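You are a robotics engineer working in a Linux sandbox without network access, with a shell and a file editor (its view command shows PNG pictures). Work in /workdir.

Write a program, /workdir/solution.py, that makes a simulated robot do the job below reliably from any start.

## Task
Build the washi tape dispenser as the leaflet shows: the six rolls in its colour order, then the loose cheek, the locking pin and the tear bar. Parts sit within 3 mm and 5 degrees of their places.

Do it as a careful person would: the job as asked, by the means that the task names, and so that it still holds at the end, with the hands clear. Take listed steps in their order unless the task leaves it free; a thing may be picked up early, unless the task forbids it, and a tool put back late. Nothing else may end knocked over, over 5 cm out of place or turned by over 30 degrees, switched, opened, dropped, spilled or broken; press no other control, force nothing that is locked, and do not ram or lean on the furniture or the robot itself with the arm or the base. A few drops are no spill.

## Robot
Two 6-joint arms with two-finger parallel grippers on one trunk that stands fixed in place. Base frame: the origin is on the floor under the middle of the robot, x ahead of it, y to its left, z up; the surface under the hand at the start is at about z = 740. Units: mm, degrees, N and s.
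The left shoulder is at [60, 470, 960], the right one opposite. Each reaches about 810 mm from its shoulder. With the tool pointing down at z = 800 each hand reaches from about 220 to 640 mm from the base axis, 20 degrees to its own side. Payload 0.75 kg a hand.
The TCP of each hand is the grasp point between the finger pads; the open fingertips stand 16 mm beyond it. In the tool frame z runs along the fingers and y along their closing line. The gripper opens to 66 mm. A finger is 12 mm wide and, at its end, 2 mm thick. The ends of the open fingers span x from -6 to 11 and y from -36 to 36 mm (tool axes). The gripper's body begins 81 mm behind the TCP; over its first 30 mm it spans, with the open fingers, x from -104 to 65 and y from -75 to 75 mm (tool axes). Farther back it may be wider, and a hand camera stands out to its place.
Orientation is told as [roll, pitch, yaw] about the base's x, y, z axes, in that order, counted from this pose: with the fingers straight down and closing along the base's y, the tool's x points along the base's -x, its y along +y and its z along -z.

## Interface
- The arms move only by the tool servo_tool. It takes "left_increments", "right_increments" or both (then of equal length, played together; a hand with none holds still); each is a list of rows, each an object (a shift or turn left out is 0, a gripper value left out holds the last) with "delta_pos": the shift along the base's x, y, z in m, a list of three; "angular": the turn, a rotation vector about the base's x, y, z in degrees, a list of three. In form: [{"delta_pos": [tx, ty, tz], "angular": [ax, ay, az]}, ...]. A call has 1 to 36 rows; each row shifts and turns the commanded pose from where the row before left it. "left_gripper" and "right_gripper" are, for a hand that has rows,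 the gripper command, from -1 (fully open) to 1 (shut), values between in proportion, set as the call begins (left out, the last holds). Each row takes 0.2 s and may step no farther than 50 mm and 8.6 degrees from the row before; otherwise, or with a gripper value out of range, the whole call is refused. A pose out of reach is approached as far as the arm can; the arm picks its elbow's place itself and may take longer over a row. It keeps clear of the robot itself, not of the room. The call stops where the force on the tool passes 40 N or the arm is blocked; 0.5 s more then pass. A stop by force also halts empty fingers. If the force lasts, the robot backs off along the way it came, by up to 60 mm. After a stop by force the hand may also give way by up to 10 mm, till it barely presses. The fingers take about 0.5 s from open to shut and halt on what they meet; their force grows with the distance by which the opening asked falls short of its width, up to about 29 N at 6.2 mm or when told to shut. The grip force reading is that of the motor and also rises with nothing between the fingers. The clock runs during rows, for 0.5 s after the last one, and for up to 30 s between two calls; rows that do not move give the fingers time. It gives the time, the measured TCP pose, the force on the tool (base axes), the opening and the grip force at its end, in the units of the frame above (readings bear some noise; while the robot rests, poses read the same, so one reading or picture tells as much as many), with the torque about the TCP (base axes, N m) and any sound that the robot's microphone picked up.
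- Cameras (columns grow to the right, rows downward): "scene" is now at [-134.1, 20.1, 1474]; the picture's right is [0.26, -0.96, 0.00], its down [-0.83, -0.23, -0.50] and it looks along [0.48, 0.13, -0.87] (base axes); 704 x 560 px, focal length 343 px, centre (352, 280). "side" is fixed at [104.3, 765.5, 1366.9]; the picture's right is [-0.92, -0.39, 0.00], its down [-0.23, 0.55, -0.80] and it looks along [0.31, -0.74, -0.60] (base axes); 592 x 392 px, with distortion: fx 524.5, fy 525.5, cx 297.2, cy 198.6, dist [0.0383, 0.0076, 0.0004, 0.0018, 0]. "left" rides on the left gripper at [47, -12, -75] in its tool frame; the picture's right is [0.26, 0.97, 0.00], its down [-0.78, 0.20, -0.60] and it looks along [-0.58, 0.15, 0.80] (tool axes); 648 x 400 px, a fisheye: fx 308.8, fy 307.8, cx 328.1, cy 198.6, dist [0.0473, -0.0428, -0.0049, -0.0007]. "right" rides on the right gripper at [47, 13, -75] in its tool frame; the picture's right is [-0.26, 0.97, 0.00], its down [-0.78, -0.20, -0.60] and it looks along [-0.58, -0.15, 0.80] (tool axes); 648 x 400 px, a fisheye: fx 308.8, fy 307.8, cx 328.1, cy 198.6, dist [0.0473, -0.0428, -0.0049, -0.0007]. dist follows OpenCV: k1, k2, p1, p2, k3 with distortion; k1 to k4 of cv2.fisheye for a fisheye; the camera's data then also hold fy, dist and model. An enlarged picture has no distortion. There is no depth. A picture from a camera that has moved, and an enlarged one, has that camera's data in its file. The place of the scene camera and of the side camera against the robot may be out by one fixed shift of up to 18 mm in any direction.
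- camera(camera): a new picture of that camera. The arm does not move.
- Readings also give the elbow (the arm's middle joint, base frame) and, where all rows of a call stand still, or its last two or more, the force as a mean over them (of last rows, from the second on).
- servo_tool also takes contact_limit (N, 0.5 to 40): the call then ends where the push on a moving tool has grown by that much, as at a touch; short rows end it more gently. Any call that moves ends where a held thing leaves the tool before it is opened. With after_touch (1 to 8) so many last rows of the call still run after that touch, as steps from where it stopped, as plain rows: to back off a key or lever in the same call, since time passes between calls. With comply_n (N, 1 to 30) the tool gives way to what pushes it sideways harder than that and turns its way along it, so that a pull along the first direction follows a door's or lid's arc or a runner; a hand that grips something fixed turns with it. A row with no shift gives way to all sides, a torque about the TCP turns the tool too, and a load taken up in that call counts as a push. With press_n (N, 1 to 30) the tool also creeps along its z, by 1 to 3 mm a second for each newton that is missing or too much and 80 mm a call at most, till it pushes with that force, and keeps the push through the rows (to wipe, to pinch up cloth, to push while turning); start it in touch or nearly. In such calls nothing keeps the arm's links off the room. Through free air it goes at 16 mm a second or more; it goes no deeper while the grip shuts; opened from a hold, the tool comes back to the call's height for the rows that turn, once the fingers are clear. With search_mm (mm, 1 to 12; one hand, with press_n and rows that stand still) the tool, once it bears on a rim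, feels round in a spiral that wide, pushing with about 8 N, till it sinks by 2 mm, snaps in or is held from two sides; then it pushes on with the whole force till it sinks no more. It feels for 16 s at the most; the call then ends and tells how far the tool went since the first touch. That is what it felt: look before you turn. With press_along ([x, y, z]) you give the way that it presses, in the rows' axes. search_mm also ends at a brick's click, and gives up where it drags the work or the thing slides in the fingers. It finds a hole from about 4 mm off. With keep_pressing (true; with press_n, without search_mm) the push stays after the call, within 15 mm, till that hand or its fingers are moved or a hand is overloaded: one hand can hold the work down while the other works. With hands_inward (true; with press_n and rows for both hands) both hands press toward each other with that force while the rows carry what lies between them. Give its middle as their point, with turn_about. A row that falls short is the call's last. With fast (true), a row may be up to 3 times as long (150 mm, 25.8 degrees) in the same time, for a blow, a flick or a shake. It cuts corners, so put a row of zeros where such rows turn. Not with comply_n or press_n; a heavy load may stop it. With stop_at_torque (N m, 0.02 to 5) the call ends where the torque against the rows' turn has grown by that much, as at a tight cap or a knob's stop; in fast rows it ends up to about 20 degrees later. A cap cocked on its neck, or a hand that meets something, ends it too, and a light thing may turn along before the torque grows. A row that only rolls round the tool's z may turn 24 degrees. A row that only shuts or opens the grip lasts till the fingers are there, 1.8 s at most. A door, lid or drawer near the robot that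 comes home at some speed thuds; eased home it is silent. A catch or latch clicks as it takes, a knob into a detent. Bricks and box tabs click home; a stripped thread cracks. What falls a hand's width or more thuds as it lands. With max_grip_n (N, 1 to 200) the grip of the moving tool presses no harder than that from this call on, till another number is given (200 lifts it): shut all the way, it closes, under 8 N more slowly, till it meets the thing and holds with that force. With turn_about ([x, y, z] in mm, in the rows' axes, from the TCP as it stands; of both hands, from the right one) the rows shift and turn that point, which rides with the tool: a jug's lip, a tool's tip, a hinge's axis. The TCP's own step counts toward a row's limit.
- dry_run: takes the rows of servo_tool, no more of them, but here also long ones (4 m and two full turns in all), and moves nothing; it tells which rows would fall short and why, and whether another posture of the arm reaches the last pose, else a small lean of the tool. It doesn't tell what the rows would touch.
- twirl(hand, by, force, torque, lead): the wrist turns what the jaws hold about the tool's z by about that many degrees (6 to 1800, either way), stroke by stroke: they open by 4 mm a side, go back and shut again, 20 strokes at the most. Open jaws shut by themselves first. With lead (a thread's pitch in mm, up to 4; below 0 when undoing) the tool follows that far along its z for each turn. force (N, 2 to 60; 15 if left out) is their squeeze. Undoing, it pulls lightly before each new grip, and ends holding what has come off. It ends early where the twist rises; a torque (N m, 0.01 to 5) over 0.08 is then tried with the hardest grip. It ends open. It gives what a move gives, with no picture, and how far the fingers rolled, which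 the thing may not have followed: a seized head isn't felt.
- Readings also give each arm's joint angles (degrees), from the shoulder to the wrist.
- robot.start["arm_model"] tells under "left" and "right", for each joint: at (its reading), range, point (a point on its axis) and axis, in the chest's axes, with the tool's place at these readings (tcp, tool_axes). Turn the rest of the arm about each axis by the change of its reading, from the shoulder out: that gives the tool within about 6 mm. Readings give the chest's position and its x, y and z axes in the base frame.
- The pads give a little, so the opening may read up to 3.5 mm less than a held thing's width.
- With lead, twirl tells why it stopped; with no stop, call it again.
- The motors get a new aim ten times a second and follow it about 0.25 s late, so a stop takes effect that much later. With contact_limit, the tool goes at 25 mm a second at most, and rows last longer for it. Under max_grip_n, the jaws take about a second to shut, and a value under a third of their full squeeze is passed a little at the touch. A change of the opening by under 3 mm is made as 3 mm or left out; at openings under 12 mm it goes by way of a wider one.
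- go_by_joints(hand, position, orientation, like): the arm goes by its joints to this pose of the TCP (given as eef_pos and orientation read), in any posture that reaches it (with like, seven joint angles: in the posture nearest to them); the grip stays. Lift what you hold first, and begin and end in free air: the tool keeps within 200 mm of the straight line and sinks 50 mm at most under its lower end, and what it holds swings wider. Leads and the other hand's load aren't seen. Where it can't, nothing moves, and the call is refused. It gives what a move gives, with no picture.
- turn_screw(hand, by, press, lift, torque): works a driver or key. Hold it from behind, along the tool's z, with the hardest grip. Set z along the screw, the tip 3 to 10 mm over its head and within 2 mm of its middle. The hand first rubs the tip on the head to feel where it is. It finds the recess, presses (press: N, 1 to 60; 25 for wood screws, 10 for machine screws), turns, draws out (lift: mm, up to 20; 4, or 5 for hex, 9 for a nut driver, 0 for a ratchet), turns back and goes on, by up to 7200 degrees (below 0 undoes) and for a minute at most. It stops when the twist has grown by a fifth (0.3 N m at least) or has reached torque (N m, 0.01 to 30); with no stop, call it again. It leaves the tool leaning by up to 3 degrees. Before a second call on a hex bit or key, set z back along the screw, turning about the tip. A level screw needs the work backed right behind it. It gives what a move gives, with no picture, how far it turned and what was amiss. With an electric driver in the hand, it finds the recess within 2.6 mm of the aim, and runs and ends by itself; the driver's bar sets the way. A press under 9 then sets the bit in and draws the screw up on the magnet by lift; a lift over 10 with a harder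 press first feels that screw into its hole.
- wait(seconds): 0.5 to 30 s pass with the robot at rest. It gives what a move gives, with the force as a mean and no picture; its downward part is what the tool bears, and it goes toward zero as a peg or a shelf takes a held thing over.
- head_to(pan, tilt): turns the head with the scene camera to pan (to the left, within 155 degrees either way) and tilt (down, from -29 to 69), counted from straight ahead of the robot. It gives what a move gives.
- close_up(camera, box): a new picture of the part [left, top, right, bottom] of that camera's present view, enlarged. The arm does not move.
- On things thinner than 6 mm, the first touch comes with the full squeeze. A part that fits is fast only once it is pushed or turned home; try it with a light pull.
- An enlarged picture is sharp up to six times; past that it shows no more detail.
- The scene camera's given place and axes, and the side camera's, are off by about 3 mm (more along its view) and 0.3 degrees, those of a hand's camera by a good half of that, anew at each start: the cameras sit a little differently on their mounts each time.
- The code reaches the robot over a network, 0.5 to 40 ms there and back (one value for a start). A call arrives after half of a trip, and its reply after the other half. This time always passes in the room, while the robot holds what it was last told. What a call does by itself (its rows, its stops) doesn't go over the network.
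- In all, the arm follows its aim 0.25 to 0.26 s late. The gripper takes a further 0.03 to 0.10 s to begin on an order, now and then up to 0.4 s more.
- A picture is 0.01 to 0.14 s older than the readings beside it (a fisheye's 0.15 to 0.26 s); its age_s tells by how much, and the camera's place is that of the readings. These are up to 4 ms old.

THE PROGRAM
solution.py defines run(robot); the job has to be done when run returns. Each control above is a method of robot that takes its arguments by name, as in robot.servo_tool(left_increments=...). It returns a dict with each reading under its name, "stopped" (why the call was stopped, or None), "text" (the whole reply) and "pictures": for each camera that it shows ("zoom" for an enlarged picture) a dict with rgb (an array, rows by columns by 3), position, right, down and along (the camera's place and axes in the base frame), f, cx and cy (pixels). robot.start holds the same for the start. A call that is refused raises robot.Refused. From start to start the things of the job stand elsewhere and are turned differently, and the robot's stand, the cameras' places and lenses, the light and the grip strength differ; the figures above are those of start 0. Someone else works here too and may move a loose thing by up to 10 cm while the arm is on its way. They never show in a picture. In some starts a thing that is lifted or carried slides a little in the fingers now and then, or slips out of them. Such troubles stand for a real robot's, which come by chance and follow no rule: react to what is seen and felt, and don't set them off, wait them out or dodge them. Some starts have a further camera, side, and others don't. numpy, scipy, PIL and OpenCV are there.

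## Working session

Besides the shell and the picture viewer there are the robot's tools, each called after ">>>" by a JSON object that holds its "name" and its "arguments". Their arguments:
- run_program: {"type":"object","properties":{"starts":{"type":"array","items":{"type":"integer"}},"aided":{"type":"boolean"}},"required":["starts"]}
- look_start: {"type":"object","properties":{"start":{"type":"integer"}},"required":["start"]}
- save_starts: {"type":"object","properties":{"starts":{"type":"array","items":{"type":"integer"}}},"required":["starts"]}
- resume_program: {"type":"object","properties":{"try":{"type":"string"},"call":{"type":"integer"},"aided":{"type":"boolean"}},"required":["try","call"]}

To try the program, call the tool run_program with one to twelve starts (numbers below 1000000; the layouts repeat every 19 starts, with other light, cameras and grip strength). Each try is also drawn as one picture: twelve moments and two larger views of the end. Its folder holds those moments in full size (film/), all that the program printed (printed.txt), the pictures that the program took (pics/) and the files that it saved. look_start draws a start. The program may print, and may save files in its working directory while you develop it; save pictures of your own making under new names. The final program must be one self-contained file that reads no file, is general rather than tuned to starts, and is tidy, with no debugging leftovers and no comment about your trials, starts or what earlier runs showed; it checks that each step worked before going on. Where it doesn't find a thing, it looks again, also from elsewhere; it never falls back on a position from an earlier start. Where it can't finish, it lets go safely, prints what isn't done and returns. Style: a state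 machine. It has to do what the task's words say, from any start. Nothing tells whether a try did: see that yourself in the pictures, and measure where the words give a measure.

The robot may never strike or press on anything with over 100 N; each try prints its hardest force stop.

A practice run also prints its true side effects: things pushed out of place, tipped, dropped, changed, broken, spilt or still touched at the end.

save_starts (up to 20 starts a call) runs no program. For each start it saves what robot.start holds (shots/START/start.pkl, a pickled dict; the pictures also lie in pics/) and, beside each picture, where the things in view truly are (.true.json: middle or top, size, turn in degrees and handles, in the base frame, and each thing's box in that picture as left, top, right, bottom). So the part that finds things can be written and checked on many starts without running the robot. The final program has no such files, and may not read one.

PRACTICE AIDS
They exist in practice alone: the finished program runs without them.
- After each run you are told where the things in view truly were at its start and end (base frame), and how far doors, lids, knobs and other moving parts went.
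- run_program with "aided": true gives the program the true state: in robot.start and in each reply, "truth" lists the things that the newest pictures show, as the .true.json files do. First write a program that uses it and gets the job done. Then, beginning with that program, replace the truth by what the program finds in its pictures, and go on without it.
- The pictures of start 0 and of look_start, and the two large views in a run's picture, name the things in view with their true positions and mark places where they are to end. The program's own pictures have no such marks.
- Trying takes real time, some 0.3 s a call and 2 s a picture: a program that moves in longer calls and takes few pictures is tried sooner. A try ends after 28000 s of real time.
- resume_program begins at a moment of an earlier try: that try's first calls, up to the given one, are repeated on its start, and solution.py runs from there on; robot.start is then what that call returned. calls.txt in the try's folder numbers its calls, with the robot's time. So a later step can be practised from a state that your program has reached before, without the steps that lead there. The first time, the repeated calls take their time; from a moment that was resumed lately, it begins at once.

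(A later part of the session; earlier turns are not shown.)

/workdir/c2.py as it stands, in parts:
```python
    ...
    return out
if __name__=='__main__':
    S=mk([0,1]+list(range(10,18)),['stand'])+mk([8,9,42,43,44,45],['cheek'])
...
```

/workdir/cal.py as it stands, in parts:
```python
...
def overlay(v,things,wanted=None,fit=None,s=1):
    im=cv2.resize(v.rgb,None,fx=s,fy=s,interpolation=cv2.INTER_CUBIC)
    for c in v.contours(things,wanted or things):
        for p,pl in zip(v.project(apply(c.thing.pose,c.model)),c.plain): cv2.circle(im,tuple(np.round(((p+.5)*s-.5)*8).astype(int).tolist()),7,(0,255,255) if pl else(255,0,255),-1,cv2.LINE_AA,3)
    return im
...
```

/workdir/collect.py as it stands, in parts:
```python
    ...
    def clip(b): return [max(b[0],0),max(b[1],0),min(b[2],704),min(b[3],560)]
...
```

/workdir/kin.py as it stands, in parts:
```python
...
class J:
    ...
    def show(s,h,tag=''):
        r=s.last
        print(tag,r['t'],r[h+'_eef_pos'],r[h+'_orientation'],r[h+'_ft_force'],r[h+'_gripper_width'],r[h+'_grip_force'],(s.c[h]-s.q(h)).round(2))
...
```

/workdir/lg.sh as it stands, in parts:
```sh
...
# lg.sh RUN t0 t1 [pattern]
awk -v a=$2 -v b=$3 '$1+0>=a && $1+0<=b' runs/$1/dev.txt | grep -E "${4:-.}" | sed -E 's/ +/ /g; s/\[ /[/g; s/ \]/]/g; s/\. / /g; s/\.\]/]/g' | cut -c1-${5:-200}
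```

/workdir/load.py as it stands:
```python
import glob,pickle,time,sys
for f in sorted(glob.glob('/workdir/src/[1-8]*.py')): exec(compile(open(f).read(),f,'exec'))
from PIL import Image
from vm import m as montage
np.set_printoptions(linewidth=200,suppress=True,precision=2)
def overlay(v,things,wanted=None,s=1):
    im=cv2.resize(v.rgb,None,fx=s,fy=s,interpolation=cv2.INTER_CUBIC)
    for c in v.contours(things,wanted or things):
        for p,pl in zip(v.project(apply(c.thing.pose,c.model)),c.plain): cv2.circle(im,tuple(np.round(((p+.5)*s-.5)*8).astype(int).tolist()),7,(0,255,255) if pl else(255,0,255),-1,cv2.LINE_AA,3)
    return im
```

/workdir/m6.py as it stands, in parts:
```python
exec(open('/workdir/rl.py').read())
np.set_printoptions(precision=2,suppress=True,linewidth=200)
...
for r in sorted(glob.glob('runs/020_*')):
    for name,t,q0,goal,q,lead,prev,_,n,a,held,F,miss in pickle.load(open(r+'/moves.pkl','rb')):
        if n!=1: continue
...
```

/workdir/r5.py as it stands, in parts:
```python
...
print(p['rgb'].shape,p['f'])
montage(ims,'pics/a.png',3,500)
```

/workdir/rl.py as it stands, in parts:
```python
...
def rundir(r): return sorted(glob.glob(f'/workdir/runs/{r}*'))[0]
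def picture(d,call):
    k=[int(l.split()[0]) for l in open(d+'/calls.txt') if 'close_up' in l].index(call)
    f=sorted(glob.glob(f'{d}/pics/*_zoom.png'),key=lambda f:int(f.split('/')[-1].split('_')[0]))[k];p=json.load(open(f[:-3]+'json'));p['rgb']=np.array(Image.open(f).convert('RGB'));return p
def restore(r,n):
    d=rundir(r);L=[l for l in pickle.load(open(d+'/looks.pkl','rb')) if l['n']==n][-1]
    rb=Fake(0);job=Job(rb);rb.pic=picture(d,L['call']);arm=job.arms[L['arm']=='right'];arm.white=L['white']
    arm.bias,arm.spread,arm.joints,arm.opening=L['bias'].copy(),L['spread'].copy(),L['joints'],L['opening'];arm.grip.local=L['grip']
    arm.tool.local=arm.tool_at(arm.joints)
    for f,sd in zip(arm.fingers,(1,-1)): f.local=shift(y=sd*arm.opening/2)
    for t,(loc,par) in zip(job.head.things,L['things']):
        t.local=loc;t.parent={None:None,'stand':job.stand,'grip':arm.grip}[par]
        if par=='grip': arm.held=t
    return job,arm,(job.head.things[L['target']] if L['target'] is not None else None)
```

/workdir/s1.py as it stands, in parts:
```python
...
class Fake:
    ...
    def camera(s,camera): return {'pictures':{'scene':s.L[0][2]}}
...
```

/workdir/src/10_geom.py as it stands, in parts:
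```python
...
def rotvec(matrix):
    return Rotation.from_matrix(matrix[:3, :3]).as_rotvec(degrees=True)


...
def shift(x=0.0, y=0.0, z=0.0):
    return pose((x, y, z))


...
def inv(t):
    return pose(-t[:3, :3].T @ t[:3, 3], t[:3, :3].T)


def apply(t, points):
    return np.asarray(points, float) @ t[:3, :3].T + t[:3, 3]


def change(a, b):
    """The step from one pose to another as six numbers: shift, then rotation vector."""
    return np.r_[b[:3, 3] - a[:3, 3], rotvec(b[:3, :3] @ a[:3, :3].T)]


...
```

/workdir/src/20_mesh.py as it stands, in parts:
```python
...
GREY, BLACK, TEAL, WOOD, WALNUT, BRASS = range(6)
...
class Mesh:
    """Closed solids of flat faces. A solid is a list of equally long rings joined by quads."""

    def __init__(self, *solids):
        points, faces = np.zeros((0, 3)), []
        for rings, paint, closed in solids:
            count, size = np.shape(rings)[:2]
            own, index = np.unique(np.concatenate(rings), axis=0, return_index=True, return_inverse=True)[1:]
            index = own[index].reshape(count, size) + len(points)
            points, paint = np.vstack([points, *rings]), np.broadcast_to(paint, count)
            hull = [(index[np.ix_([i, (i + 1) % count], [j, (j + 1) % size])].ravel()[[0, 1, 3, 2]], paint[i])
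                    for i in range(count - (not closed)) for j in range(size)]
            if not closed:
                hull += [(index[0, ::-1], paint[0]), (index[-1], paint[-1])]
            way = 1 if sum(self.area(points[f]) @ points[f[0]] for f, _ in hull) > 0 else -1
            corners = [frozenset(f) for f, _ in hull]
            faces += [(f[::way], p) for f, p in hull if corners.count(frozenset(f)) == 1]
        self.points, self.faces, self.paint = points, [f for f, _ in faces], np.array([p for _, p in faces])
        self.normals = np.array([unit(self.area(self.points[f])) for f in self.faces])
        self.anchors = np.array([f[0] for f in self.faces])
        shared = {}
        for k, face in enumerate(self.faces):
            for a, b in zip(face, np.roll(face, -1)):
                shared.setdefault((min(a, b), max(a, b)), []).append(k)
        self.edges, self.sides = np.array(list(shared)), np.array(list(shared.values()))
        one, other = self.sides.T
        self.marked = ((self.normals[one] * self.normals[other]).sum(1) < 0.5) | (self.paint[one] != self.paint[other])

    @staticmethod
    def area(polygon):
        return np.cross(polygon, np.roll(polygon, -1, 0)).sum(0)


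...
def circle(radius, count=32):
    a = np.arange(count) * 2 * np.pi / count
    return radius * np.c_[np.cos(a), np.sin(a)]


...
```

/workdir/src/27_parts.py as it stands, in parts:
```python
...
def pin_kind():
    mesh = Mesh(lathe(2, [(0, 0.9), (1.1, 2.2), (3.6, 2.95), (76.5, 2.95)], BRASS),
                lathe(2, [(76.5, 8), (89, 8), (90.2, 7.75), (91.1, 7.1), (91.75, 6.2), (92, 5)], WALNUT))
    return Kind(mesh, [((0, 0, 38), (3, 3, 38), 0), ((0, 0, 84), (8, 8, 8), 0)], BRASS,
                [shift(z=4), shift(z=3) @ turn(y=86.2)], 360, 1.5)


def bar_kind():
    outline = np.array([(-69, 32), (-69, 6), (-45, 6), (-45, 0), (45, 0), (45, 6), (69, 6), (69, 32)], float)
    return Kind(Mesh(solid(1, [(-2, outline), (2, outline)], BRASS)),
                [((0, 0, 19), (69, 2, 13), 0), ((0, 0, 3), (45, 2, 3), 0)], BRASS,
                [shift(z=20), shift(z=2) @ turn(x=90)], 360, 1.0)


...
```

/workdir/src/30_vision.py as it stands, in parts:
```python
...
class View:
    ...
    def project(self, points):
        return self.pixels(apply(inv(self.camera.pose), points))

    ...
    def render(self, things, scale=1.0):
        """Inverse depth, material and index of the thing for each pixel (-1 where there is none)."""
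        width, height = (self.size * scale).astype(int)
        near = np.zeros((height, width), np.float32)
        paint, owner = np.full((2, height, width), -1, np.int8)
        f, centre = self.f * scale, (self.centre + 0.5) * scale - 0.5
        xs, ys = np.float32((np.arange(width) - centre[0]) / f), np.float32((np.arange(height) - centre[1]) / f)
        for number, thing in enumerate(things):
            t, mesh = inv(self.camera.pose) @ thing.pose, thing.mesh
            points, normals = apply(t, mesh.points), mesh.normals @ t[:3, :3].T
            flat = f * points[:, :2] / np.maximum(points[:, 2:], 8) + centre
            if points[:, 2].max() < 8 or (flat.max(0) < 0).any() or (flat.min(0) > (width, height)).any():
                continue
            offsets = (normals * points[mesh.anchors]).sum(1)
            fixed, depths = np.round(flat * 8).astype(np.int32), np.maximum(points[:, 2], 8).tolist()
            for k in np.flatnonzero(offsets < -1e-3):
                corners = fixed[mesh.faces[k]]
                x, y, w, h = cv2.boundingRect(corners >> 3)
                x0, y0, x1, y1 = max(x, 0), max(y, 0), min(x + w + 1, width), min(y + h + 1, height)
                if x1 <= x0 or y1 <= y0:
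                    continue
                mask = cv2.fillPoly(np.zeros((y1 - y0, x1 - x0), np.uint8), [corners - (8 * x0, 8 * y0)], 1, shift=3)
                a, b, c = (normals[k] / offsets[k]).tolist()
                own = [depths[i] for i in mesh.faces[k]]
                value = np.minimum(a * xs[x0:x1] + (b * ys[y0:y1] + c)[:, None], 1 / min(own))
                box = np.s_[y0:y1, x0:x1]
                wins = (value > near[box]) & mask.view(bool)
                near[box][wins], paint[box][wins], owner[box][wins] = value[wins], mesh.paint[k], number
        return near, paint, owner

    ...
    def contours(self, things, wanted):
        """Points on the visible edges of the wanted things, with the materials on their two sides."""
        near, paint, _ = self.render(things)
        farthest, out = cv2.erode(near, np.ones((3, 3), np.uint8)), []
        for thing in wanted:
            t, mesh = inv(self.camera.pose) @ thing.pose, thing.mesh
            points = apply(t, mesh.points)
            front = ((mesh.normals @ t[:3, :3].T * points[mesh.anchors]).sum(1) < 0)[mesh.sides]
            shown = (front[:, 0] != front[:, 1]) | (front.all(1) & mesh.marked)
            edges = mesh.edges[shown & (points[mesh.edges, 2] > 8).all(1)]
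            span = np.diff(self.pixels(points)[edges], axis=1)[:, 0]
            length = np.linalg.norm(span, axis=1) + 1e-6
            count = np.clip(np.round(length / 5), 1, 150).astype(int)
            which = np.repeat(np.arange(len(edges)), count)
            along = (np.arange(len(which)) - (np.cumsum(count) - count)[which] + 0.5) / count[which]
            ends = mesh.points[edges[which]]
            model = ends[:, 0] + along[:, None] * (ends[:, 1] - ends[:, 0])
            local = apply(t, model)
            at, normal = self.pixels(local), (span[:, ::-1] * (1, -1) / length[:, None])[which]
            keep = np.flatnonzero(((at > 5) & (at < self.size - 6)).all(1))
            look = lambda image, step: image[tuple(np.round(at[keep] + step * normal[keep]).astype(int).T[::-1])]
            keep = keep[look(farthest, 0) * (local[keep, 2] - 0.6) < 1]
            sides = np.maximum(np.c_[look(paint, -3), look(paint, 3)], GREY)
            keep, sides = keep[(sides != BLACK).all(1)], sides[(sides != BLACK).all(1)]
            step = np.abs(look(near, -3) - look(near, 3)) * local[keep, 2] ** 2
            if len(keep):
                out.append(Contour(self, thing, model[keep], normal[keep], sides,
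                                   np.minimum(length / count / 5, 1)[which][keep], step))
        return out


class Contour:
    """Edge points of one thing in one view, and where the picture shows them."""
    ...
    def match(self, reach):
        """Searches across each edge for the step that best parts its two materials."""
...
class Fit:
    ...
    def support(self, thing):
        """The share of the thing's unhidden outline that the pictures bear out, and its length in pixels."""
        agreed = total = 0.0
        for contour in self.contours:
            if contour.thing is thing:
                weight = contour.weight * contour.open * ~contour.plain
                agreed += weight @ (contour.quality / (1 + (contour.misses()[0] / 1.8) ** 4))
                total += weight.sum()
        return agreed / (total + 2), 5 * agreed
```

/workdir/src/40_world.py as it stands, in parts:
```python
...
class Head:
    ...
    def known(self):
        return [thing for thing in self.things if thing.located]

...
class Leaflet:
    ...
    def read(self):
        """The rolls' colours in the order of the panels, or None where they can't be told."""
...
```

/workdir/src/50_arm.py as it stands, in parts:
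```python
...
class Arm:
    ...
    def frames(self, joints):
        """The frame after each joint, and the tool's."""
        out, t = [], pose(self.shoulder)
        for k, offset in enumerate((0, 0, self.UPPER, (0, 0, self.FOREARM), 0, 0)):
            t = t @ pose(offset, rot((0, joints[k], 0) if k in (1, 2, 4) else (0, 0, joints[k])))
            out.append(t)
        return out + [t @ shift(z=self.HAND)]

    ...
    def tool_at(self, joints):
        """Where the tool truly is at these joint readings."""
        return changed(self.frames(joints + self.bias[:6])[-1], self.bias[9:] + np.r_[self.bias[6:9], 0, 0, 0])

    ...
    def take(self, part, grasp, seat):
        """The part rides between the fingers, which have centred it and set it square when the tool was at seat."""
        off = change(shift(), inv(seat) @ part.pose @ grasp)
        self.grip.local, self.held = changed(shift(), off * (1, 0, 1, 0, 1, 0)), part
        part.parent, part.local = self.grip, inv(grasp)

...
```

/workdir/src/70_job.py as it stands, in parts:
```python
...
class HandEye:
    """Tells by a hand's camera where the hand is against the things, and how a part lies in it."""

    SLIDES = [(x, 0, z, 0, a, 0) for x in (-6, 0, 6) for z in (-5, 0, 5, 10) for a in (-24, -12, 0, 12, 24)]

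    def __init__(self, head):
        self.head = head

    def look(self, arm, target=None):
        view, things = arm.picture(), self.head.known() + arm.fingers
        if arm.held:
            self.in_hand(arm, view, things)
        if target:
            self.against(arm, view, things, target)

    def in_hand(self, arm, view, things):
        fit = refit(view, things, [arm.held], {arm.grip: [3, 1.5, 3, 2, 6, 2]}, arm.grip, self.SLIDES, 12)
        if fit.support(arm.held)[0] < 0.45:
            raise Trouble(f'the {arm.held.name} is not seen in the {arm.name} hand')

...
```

```bash
cd /workdir; cp -r src src_020; python3 - <<'E'
import re
def sub(f,a,b,n=1):
    s=open('src/'+f).read(); assert s.count(a)>=1,(f,a); open('src/'+f,'w').write(s.replace(a,b) if n==0 else s.replace(a,b,n))
sub('20_mesh.py','''    """Closed solids of flat faces. A solid is a list of equally long rings joined by quads."""

    def __init__(self, *solids):
        points, faces = np.zeros((0, 3)), []
''','''    """Closed solids of flat faces. A solid is a list of equally long rings joined by quads.

    A face that is seen at a slope under graze only mirrors what is behind it, so it doesn't show.
    """

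    def __init__(self, *solids, graze=1e-5):
        points, faces, self.graze = np.zeros((0, 3)), [], graze
''')
sub('20_mesh.py','''    @staticmethod
    def area(polygon):''','''    def seen(self, where):
        """At this pose in a camera's frame: the points, the faces' normals and offsets, and which faces show."""
        points, normals = apply(where, self.points), self.normals @ where[:3, :3].T
        offsets = (normals * points[self.anchors]).sum(1)
        return points, normals, offsets, offsets < -self.graze * np.linalg.norm(points.mean(0))

    @staticmethod
    def area(polygon):''')
sub('27_parts.py',"BRASS)),\n                [((0, 0, 19)","BRASS), graze=0.2),\n                [((0, 0, 19)")
sub('30_vision.py','''            t, mesh = inv(self.camera.pose) @ thing.pose, thing.mesh
            points, normals = apply(t, mesh.points), mesh.normals @ t[:3, :3].T
''','''            mesh = thing.mesh
            points, normals, offsets, front = mesh.seen(inv(self.camera.pose) @ thing.pose)
''')
sub('30_vision.py','''            offsets = (normals * points[mesh.anchors]).sum(1)
''','')
sub('30_vision.py','np.flatnonzero(offsets < -1e-3)','np.flatnonzero(front)')
sub('30_vision.py','''            points = apply(t, mesh.points)
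            front = ((mesh.normals @ t[:3, :3].T * points[mesh.anchors]).sum(1) < 0)[mesh.sides]
''','''            points, _, _, front = mesh.seen(t)
            front = front[mesh.sides]
''')
sub('30_vision.py','''            keep, sides = keep[(sides != BLACK).all(1)], sides[(sides != BLACK).all(1)]
''','''            telling = (sides != BLACK).all(1) & (np.sort(sides) != (WOOD, BRASS)).any(1)
            keep, sides = keep[telling], sides[telling]
''')
sub('30_vision.py','''        return agreed / (total + 2), 5 * agreed
''','''        return agreed / (total + 2), 5 * agreed

    def merit(self, thing):
        return np.prod(self.support(thing))
''')
sub('70_job.py','''        fit = refit(view, things, [arm.held], {arm.grip: [3, 1.5, 3, 2, 6, 2]}, arm.grip, self.SLIDES, 12)
        if fit.support(arm.held)[0] < 0.45:
''','''        """The part is taken to lie as it did, unless a shift or a slip explains the picture clearly better."""
        part, grip, was = arm.held, arm.grip, arm.grip.local
        best = -np.inf, was, 0
        for give in self.GIVES:
            grip.local = was
            fit = refit(view, things, [part], {grip: give}, grip, self.SLIDES if give is self.GIVES[-1] else [], 12)
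            if fit.merit(part) > 1.1 * best[0] + 12:
                best = fit.merit(part), grip.local, fit.support(part)[0]
            if best[2] > 0.92:
                break
        _, grip.local, share = best
        if share < 0.45:
''')
sub('70_job.py','''    SLIDES = [''','''    GIVES = ([0.03, 1, 0.03, 0.03, 0.05, 0.3], [0.5, 1, 0.5, 0.05, 0.8, 0.5], [3, 1, 3, 0.4, 6, 1])
    SLIDES = [''')
E
cat > r6.py <<'E'
# sequential replay: r6.py RUN n0 n1 [flags]  (carries the estimates of the new code along)
exec(open('/workdir/rl.py').read())
np.set_printoptions(precision=1)
def replay(r,n0,n1,show=()):
    d=rundir(r);LL={l['n']:l for l in pickle.load(open(d+'/looks.pkl','rb'))};M=pickle.load(open(d+'/moves.pkl','rb'))
    log={int(l.split()[2]):float(l.split()[0]) for l in open(d+'/dev.txt') if l.split()[1:2]==['look']}
    job,arm,target=restore(r,n0);ims=[];prev=None
    def move(joints,opening):
        before=arm.tool.local;arm.joints,arm.opening=joints,opening;arm.tool.local=arm.tool_at(joints)
        keep=np.exp(-np.linalg.norm(change(before,arm.tool.local)/np.repeat([200,60],3)));fade=np.r_[np.ones(9),np.full(6,keep)]
        arm.bias*=fade;arm.spread=arm.spread*np.outer(fade,fade)+np.diag((1-fade**2)*np.r_[np.zeros(9),arm.REMAINDER**2]);arm.tool.local=arm.tool_at(joints)
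        for f,sd in zip(arm.fingers,(1,-1)): f.local=shift(y=sd*opening/2)
    for n in range(n0,n1+1):
        if n not in LL or n not in log: continue
        L=LL[n];h=[k for k,(loc,par) in enumerate(L['things']) if par=='grip']
        if h and not arm.held:
            ms=[m for m in M if log[prev]<m[1]<=log[n]];k=int(np.argmax([b[1]-a[1]>2.2 and not (a[9] and a[9][0]!=0.3) for a,b in zip(ms,ms[1:])]+[True]))
            z=[arm.frames(m[2])[-1][2,3] for m in ms];move(ms[int(np.argmin(z))][2],L['opening'])
            part=job.head.things[h[0]];arm.take(part,inv(L['things'][h[0]][0]),arm.tool.pose);print('take',change(shift(),arm.grip.local))
        move(L['joints'],L['opening']);job.robot.pic=picture(d,L['call']);prev=n
        target=job.head.things[L['target']] if L['target'] is not None else None;g=arm.grip.local;t0=arm.tool.local;notes=[]
        global refit
        _r=refit
        def refit(view,things,wanted,free,node,*a,**k):
            f=_r(view,things,wanted,free,node,*a,**k);notes.append('%.2f/%d'%f.support(wanted[0]));return f
        try: job.eye.look(arm,target);e=''
        except Trouble as x: e=str(x)
        refit=_r
        rel=inv(target.pose)@arm.held.pose if arm.held and target else None
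        s=f"{n} {' '.join(notes)} grip {change(g,arm.grip.local) if arm.held else ''} tool {change(t0,arm.tool.local)} "+(f"at {rel[:3,3]} {rotvec(rel)}" if rel is not None else '')+e
        print(__import__('re').sub(r'\.(?=[ \]])','',' '.join(s.split())).replace('[ ','[').replace(' ]',']'))
        if n in show: ims.append(overlay(arm.picture(),job.head.known()+arm.fingers,[t for t in job.head.known() if t.name!='deck']))
    if ims: montage(ims,'pics/a.png',min(len(ims),3),520)
if __name__=='__main__': replay(sys.argv[1],int(sys.argv[2]),int(sys.argv[3]),[int(x) for x in sys.argv[4:]])
E
echo cheek0; python3 r6.py 020_start0 61 72; echo cheek5; python3 r6.py 020_start5 85 94;  echo pin5; python3 r6.py 020_start5 144 155
```

```text
cheek0
61 0.95/534 grip tool [-0.8 -0.1 0.3 -0.2 0.4 -0.1]
62 0.97/670 grip tool [0 0.3 -0.8 0 0.4 -0]
take [-0.9  0.   0.   0.   0.   0. ]
63 0.96/595 grip [0 -1.2 0 -0 -0 0.8] tool [0 0 0 0 0 0]
64 0.94/490 0.93/616 grip [0 0.2 0 0 -0 0.1] tool [-1 2.1 -0.2 0.3 0.4 0.1] at [97.3 4.6 87.3] [-0.3 -0.4 -0.1]
65 0.94/433 0.87/546 grip [0 0.5 0 0 0 -0.3] tool [0.1 0.4 -0.1 0.1 0.1 -0] at [83.7 6.4 56.1] [-0.4 -0 0.3]
66 0.96/423 0.93/630 grip [-0 -0.5 -0 -0 0 -0.2] tool [-1 0.4 -0.1 0 -0 0] at [68.7 7.1 55.6] [-0.6 -0.2 0.3]
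67 0.96/416 0.95/606 grip [-0 0.4 -0 0 0 -0] tool [0.6 -1.3 0.1 -0 0 0.2] at [65.5 6.8 56.4] [-0.4 -1.3 0.5]
68 0.93/405 0.93/587 grip [-0 0 0 0 -0 -0] tool [-0.1 -0.6 0.1 0.2 -0 0.3] at [65 7.3 56.1] [-0.3 -1.3 0.2]
69 0.89/396 0.97/431 0.93/558 grip [-0.5 -0.1 0.2 0 -0.5 -0.2] tool [-0.3 -0.4 -0.1 0.1 0.1 0.1] at [62.8 7.1 55.4] [-0.5 -1.5 0.3]
70 0.85/408 0.94/341 0.96/466 0.93/668 grip [0.2 0.3 -0.2 0.6 0.7 0] tool [0.1 0 -0.2 -0.1 -0.2 0.1] at [70.1 6.8 56.1] [0.3 -0.6 0.3]
71 0.97/482 0.93/703 grip [0 -0 0 0 -0 0] tool [-0 -0.2 0.2 -0.1 0 0] at [71.2 6.2 56.1] [0.1 -0.5 0]
72 0.97/478 0.95/740 grip [0 -0.4 0 0 -0 -0.1] tool [-0 -0 -0.1 0 0 0.1] at [71.8 6.4 56.2] [0.2 -0.6 0]
cheek5
85 0.93/507 grip tool [-0.1 1 0.1 -0.2 -0.4 0.2]
86 0.92/632 grip tool [-0.1 -0.1 0.4 -0 -0.2 0]
take [ 0.5  0.  -0.5  0.   0.   0. ]
87 0.94/587 grip [0 -1.5 -0 -0 0 -0.9] tool [0 0 0 0 0 0]
88 0.85/478 0.98/549 0.80/439 grip [0.7 -0.7 -0.2 -0 -0 -0.1] tool [0 -1.2 1.5 -0.4 -1.2 -0] at [99.3 4.9 82.7] [-3 -2.1 1.1]
89 0.59/298 0.96/481 0.82/411 grip [-0.4 0 -0.5 0 1.7 0.5] tool [0.1 -0.3 -0.2 0 -0.2 0] at [83.3 6.6 56] [-1.5 -2.3 -0]
90 0.73/373 0.92/466 0.95/491 0.84/408 grip [-0.1 -0.3 -0 0 1.3 0.1] tool [0.2 -0 -0.1 -0.1 0.1 -0.1] at [82.1 7.5 55.2] [-2.6 -1.7 0.6]
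91 0.67/349 0.84/433 0.96/482 0.84/438 grip [-0.8 0.5 0.6 0.5 4 -0] tool [-0.2 0.2 -0.1 0.1 0.1 0.1] at [82.5 7 55.8] [-0.5 -1.2 0.7]
92 0.76/396 0.96/488 0.84/447 grip [-0.2 -0.3 -0.1 0 1.5 -0.1] tool [0.1 0.2 0.1 0 0 0] at [82.1 6.3 55.8] [-0.9 -1.4 0.6]
93 0.96/565 0.82/548 grip [0 0.2 0 0 -0 0.1] tool [-0.7 0.9 -0.4 0.1 -0.3 -0.1] at [98.9 6.1 79.9] [-2.8 -1.8 0.4]
94 0.75/394 0.93/485 0.84/479 grip [0.2 0 -0.1 -0 1.3 -0] tool [0.7 -0.9 0.7 -0.1 -0 0.1] at [83.2 6.5 56.1] [-1.2 -1.7 0.8]
pin5
144 0.88/176 grip tool [1.3 1.4 -0 0.1 -0.2 0.2]
145 0.92/260 grip tool [0.9 0.5 0.5 0 -0.1 -0.1]
take [-2.9  0.  -4.2  0.  -0.3  0. ]
146 0.54/178 0.80/271 0.85/284 grip [-0.7 0.6 -0.6 -0 0.2 0.1] tool [0 0 0 0 0 0]
147 0.55/135 0.79/194 0.91/221 0.78/681 grip [0.2 0.4 -0 -0.1 3.1 0.3] tool [-1.6 -1 0.7 0.3 -0.5 0.1] at [71.2 10.9 89.9] [3.3 2.8 -120.2]
148 0.83/144 0.83/140 0.91/152 0.83/716 grip [-0 -0 -0 0 -0 -0] tool [-0.1 0.2 0.2 -0 -0 -0] at [57.3 10.4 75.3] [1.8 2 -120.5]
149 0.78/97 0.78/96 0.80/96 0.86/736 grip [-0 -0.4 -0 0 -0 -0] tool [-0.1 0.1 -0.5 -0.1 0.1 0] at [61.3 19.8 75.1] [9.2 7.8 -120]
150 0.75/90 0.81/95 0.80/93 0.85/704 grip [0 0.2 0 -0 0 0] tool [0.2 0 0.2 -0 0 0] at [59.8 20.1 67.9] [9.6 7.8 -120.2]
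151 0.78/99 0.82/100 0.79/103 0.85/651 grip [0 0.1 0 0 0 -0] tool [0.1 0.2 -0.1 -0.1 0.1 -0] at [62 21.1 69.1] [10.7 8.2 -120.2]
152 0.84/96 0.83/95 0.86/94 0.85/726 grip [0 0.1 0 0 0 -0] tool [0 -0.1 -0.1 0 -0 0] at [60.7 19.2 71.1] [9.5 7.3 -120.3]
153 0.73/96 0.75/97 0.78/97 0.84/680 grip [0 -0.1 0 0 0 -0] tool [0 0.1 0.1 -0 0.1 -0] at [62.1 20.1 71] [10.6 7.9 -120.1]
154 0.74/85 0.73/85 0.72/92 0.82/667 grip [-0 0 -0 0 -0 -0] tool [0.2 -0 0.4 0 0 0] at [61.4 21 56.5] [10.6 7.9 -120.3]
155 0.71/127 0.75/135 0.89/150 0.83/679 grip [-0.3 0 -0.1 0.2 1.9 -0.5] tool [-0.1 0.2 -0.6 0.1 0.1 0] at [62.9 25.8 34.3] [12.9 10.4 -119.6]
```

```bash
cd /workdir; cat > r7.py <<'E'
# r7.py x0 y0 size RUN:n ... in-hand only, enlarged overlay with quality
exec(open('/workdir/rl.py').read())
x,y,s=map(int,sys.argv[1:4]);ims=[]
for a in sys.argv[4:]:
    r,n=a.split(':');job,arm,target=restore(r,int(n));g=arm.grip.local
    view=arm.picture();things=job.head.known()+arm.fingers
    try: job.eye.in_hand(arm,view,things)
    except Trouble as e: print(e)
    k=500/s;im=np.uint8(np.clip(cv2.resize(view.rgb[y:y+s,x:x+s],(500,500),interpolation=cv2.INTER_CUBIC)*1.3,0,255))
    for c in view.contours(things,[arm.held]):
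        c.match(3)
        for p,q,pl,o in zip(view.project(apply(c.thing.pose,c.model)),c.quality,c.plain,c.open):
            cv2.circle(im,tuple(np.round(((p+.5-(x,y))*k-.5)*8).astype(int).tolist()),12,(0,255,255) if pl else (0,0,255) if not o else (int(255*(1-q)),int(255*q),0),-1,cv2.LINE_AA,3)
    ims.append(im);print(a,change(g,arm.grip.local))
montage(ims,'pics/a.png',3,500)
E
grep -h "look" runs/020_start{1,6,8}/dev.txt | grep "| pin" | grep -E "w 1[34]" | awk '{print $3}' | tr '\n' ' '; python3 r7.py 220 80 260 020_start5:146 020_start5:147 020_start1:79 020_start1:80 020_start6:80 020_start8:77
```

```text
79 80 81 82 83 84 85 86 87 88 89 90 79 80 81 82 83 84 85 86 90 91 76 77 78 79 80 81 82 86 87 020_start5:146 [-0.89  0.66 -0.62 -0.01  0.11  0.13]
020_start5:147 [ 0.47  0.83  0.2  -0.    0.57  0.13]
020_start1:79 [-1.    1.38 -0.62 -0.01 -0.1   0.01]
020_start1:80 [ 0.39  0.5   0.21 -0.   -0.2   0.02]
020_start6:80 [ 0.  -0.1  0.  -0.   0.   0. ]
020_start8:77 [ 0.51 -1.14  0.3   0.01  0.16 -0.03]
```

View /workdir/pics/a.png

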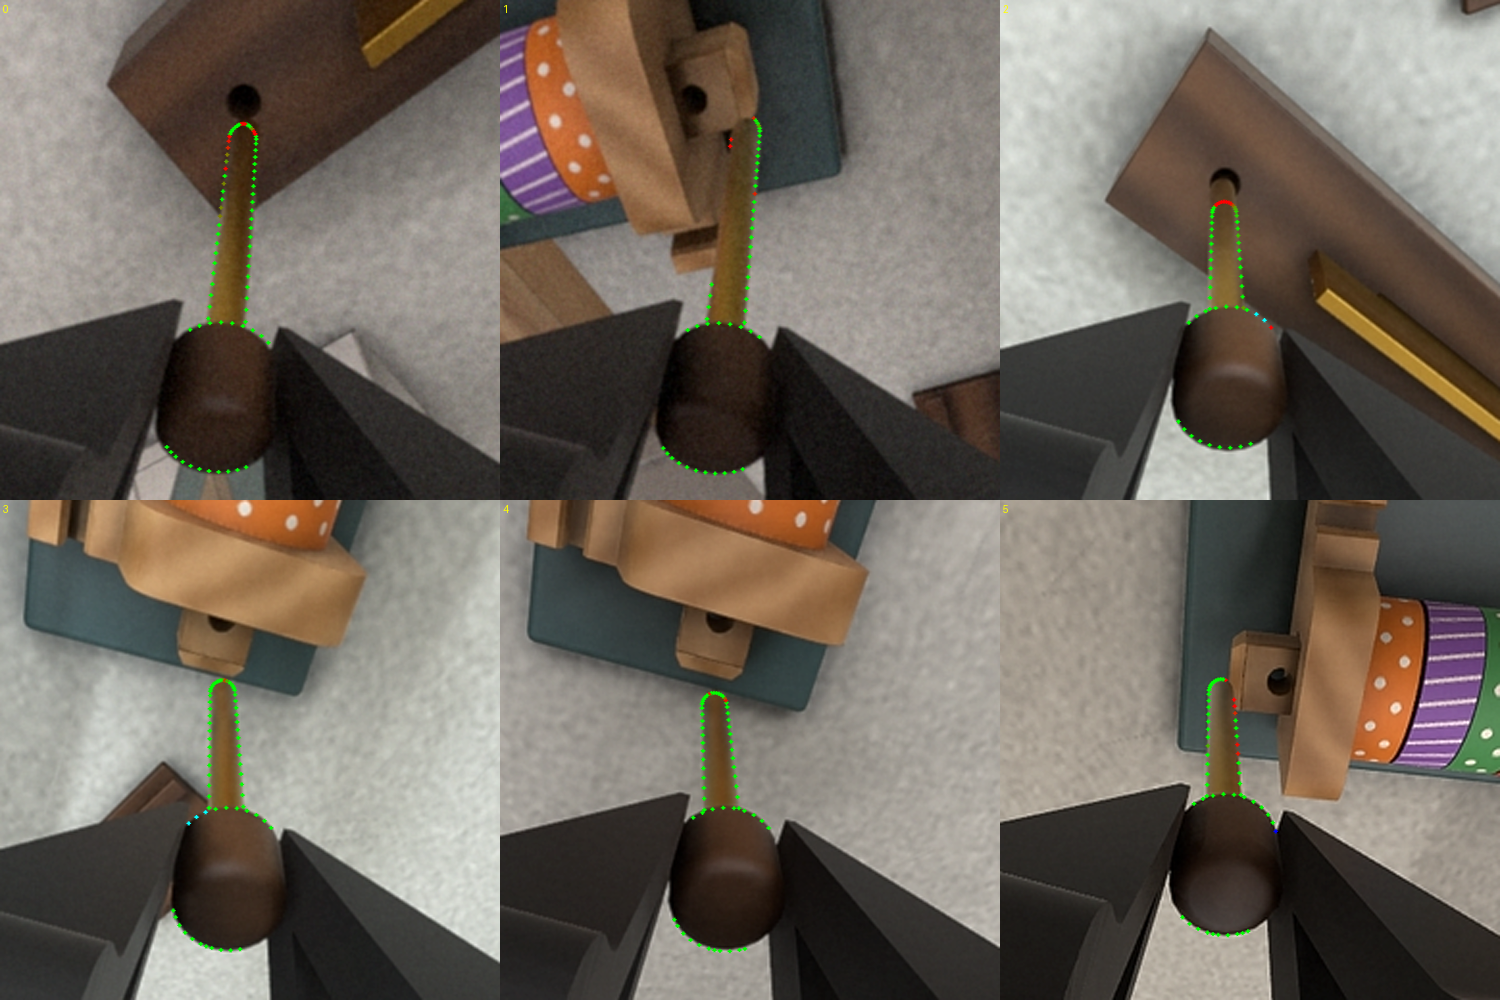

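```bash
cd /workdir; cat > ed.py <<'E'
def sub(f,a,b):
    s=open('/workdir/src/'+f).read(); assert s.count(a)==1,(f,s.count(a),a); open('/workdir/src/'+f,'w').write(s.replace(a,b))
E
python3 - <<'E'
from ed import sub
sub('20_mesh.py','''so it doesn't show.
    """

    def __init__(self, *solids, graze=1e-5):''','''so it doesn't show.
    tips tells by their middles which edges are short but telling; these count more.
    """

    def __init__(self, *solids, graze=1e-5, tips=None):''')
sub('20_mesh.py','''        one, other = self.sides.T
''','''        one, other = self.sides.T
        self.stress = np.where(tips(*points[self.edges].mean(1).T), 4, 1) if tips else np.ones(len(self.edges))
''')
sub('27_parts.py',"BRASS), graze=0.2),","BRASS), graze=0.2, tips=lambda x, y, z: (abs(x) > 68) & (z > 31)),")
sub('27_parts.py',"(92, 5)], WALNUT))","(92, 5)], WALNUT),\n                tips=lambda x, y, z: z < 4)")
sub('30_vision.py','''            edges = mesh.edges[shown & (points[mesh.edges, 2] > 8).all(1)]
''','''            shown &= (points[mesh.edges, 2] > 8).all(1)
            edges = mesh.edges[shown]
''')
sub('30_vision.py','''            if len(keep):
                out.append(Contour(self, thing, model[keep], normal[keep], sides,
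                                   np.minimum(length / count / 5, 1)[which][keep], step))
''','''            weight = np.minimum(length / count / 5, 1) * mesh.stress[shown]
            if len(keep):
                out.append(Contour(self, thing, model[keep], normal[keep], sides, weight[which][keep], step))
''')
sub('30_vision.py','''
    def merit(self, thing):
        return np.prod(self.support(thing))
''','')
sub('70_job.py','''            if fit.merit(part) > 1.1 * best[0] + 12:
                best = fit.merit(part), grip.local, fit.support(part)[0]
''','''            share, length = fit.support(part)
            if length > 1.08 * best[0] + 12:
                best = length, grip.local, share
''')
E
(echo pin5; python3 r6.py 020_start5 144 155; echo pin1;  python3 r6.py 020_start1 77 90 ) > t1.txt & (echo pin6; python3 r6.py 020_start6 77 86; echo pin8; python3 r6.py 020_start8 74 82; echo pin10; python3 r6.py 020_start10 81 90) > t2.txt; wait; cat t1.txt t2.txt | sed -E 's/tool \[[^]]*\]//'
```

```text
pin5
144 0.88/176 grip 
145 0.92/260 grip 
take [-2.9  0.  -4.2  0.  -0.3  0. ]
146 0.56/221 0.80/329 0.85/344 grip [-0.8 0.6 -0.6 -0 0.7 0.2] 
147 0.51/145 0.84/233 0.88/240 0.80/691 grip [0.5 0.6 0.1 -0 1.1 0.2]  at [70.1 8.9 89.6] [1.6 2 -120.3]
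148 0.81/170 0.89/184 0.87/182 0.83/722 grip [-0 -0.1 -0 -0 -0 0]  at [56.1 8.4 75.1] [0 1.2 -120.6]
149 0.84/100 0.84/100 0.86/98 0.86/736 grip [0 -0.5 -0 0 0 -0]  at [60 17.9 74.6] [7.5 7 -120.1]
150 0.80/87 0.86/93 0.86/93 0.85/700 grip [0 0.2 0 -0 0 0]  at [58.5 18.2 67.4] [7.9 7 -120.3]
151 0.68/94 0.73/99 0.87/95 0.85/650 grip [0 0.1 0 -0 0 0]  at [60.7 19.2 68.5] [9 7.4 -120.4]
152 0.79/98 0.80/99 0.87/104 0.84/725 grip [0 0.1 0 0 0 -0]  at [59.4 17.3 70.6] [7.8 6.6 -120.4]
153 0.80/92 0.81/93 0.78/93 0.85/674 grip [0 0 0 -0 0 0]  at [60.9 18.1 70.5] [8.9 7.1 -120.3]
154 0.52/89 0.52/89 0.54/91 0.82/667 grip [-0 -0.1 -0 -0 -0 0]  at [60.1 19.1 56] [8.9 7.1 -120.5]
155 0.59/115 0.81/179 0.92/203 0.83/679 grip [-0.1 -0.1 -0.5 0 2.9 -0.1]  at [62.8 25.2 34.3] [12.4 9.9 -120]
pin1
77 0.72/62 grip 
78 0.78/104 grip 
take [-0.6  0.   0.6  0.   0.1  0. ]
79 0.41/108 0.58/160 0.76/234 grip [-1.6 0.6 -1.5 0.4 3.3 -0.1] 
80 0.70/211 0.83/252 0.92/275 0.94/544 grip [0.4 0.6 0.2 0 -0.3 -0]  at [65.3 8.5 89.3] [4.3 -0.2 0.5]
81 0.86/181 0.87/178 0.88/180 0.96/520 grip [0 0.5 0 -0 0 0]  at [57.3 9.3 77.6] [1.1 0.1 0.1]
82 0.79/163 0.86/169 0.92/173 0.94/529 grip [0 -0.2 0 0 0 -0]  at [57.8 6.7 77.5] [0.6 -0.1 0.2]
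83 0.85/156 0.87/162 0.89/156 0.96/545 grip [0 0 0 0 0 -0]  at [55.5 7.1 75.5] [0.7 0.8 0.2]
84 0.84/125 0.92/138 0.90/136 0.97/558 grip [0 -0.2 0 0 0 -0]  at [54.6 7.6 68.8] [0.5 1.1 0.1]
85 0.84/129 0.89/123 0.90/136 0.96/561 grip [0 0.4 0 0 0 0]  at [53.7 7.4 68.4] [0.6 1.8 0.1]
86 0.86/118 0.85/110 0.86/128 0.95/561 grip [0 -0 0 0 0 -0]  at [52 6.3 70.7] [0 2.8 0.4]
87 0.87/112 0.87/109 0.92/113 0.96/581 grip [0 0 0 0 0 -0]  at [50.5 6.5 68.3] [0.2 3.7 0.3]
88 0.60/57 0.76/71 0.85/75 0.97/595 grip [1.3 0.2 1.3 0.1 -5.1 0]  at [56 7.3 54.5] [0.2 -0.8 0.2]
89 0.60/55 0.73/65 0.73/65 0.95/541 grip [-0 0.2 -0 -0 -0 -0]  at [53.2 7.2 34.7] [0.1 0.9 0.3]
90 0.76/85 0.83/96 0.83/97 0.95/481 grip [0 0.5 0 0 0 0]  at [52.5 6.7 12.5] [-0.3 1.4 0.2]
pin6
77 0.81/73 grip 
78 0.87/144 grip 
take [-0.1  0.  -0.6  0.   0.2  0. ]
79 0.44/131 0.57/168 0.56/167 grip [-0.3 1 -0.2 -0 0.3 0] 
80 0.58/170 0.65/196 0.82/255 0.97/582 grip [0.3 -0.5 -0.5 0.7 0.7 -0.1]  at [69.1 9 86.2] [1.5 0.8 0.2]
81 0.78/166 0.83/170 0.81/174 0.92/552 grip [-0 0.5 -0 0 -0 -0]  at [57.3 7.9 77] [0.9 -0.1 0]
82 0.86/150 0.90/149 0.89/153 0.94/544 grip [0 -0 0 0 0 -0]  at [54.9 7.8 69.9] [1 -0.3 0.1]
83 0.88/140 0.91/142 0.90/138 0.93/556 grip [-0 -0 -0 0 -0 -0]  at [53.5 6.9 69.8] [0.4 1.3 0.2]
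84 0.85/114 0.83/112 0.85/114 0.96/584 grip [-0 0.4 0 -0 -0 0]  at [52.9 7.2 57] [-0 1.4 0.4]
85 0.76/80 0.84/88 0.80/87 0.96/593 grip [0 -0.2 0 0 0 -0]  at [53.3 6 35.5] [-1.2 0.9 0.3]
86 0.82/78 0.79/76 0.81/77 0.92/526 grip [0 0.2 0 0 0 0]  at [53.6 5.3 14.6] [-1.4 0.7 0.2]
pin8
74 0.66/51 grip 
75 0.86/160 grip 
take [0.5 0.  0.5 0.  0.2 0. ]
76 0.66/188 0.74/221 0.86/259 grip [-1.2 0.7 0.6 0.3 1.8 -0] 
77 0.63/168 0.79/212 0.86/234 0.85/777 grip [0.3 -1 0.2 0 0.4 -0]  at [70.4 2.7 94.4] [-3.8 0.1 80.3]
78 0.78/141 0.83/163 0.86/177 0.84/853 grip [-0.3 0.2 0.2 0.3 -0.1 -0.1]  at [56.3 6.6 75.7] [0.4 0.5 80.2]
79 0.88/164 0.88/163 0.89/160 0.86/818 grip [0 0.4 0 0 0 -0]  at [54.8 6.9 68.6] [0.2 0.2 80.1]
80 0.86/120 0.86/119 0.86/119 0.87/810 grip [0 -0 0 -0 0 0]  at [54.7 7.3 55.4] [0.2 0.2 80.2]
81 0.80/104 0.88/109 0.89/106 0.91/752 grip [0 -0.4 0 0 0 -0]  at [56.1 4.8 33.3] [-0.4 0.2 80]
82 0.66/76 0.71/100 0.77/111 0.94/691 grip [0.3 0.4 0.3 -0 -0.2 0]  at [54.7 6.6 15.6] [-0.3 0.5 80.1]
pin10
81 0.87/469 grip 
82 0.86/565 grip 
take [-0.8  0.  -0.3  0.   1.1  0. ]
83 0.61/302 0.61/369 0.70/417 grip [-0.8 -1.2 -1.9 0.1 -0.4 -0.5] 
84 0.81/305 0.79/323 0.80/320 0.74/141 grip [-0 0.4 -0 -0 -0 0.1]  at [59.2 4.1 97.8] [-1.5 1.9 112]
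85 0.90/240 0.93/249 0.95/261 0.71/137 grip [-0 0 -0 0 -0 -0]  at [55.3 10.9 75.7] [-0.2 0.4 110.4]
86 0.91/224 0.95/233 0.96/236 0.67/134 grip [-0 0.3 -0 0 -0 -0]  at [53.5 13.2 67.9] [1.4 -0.8 110.4]
87 0.92/229 0.65/132 grip [-0 -0.2 -0 0 -0 -0]  at [53.6 10 68.6] [0.8 -0.2 110.5]
88 0.93/177 0.67/212 grip [-0 0.2 -0 0 -0 -0]  at [53.3 11.6 54.9] [0.8 -0.2 110]
89 0.84/92 0.88/92 0.85/106 0.62/250 grip [-0 0 -0 0 -0 -0]  at [53.6 10.7 33.8] [1 -0.7 110.2]
90 0.61/89 0.70/90 0.80/82 0.66/325 grip [-0 0.3 -0 -0 0 0]  at [53.2 6.9 11.6] [-0.2 2.6 110.1]
```

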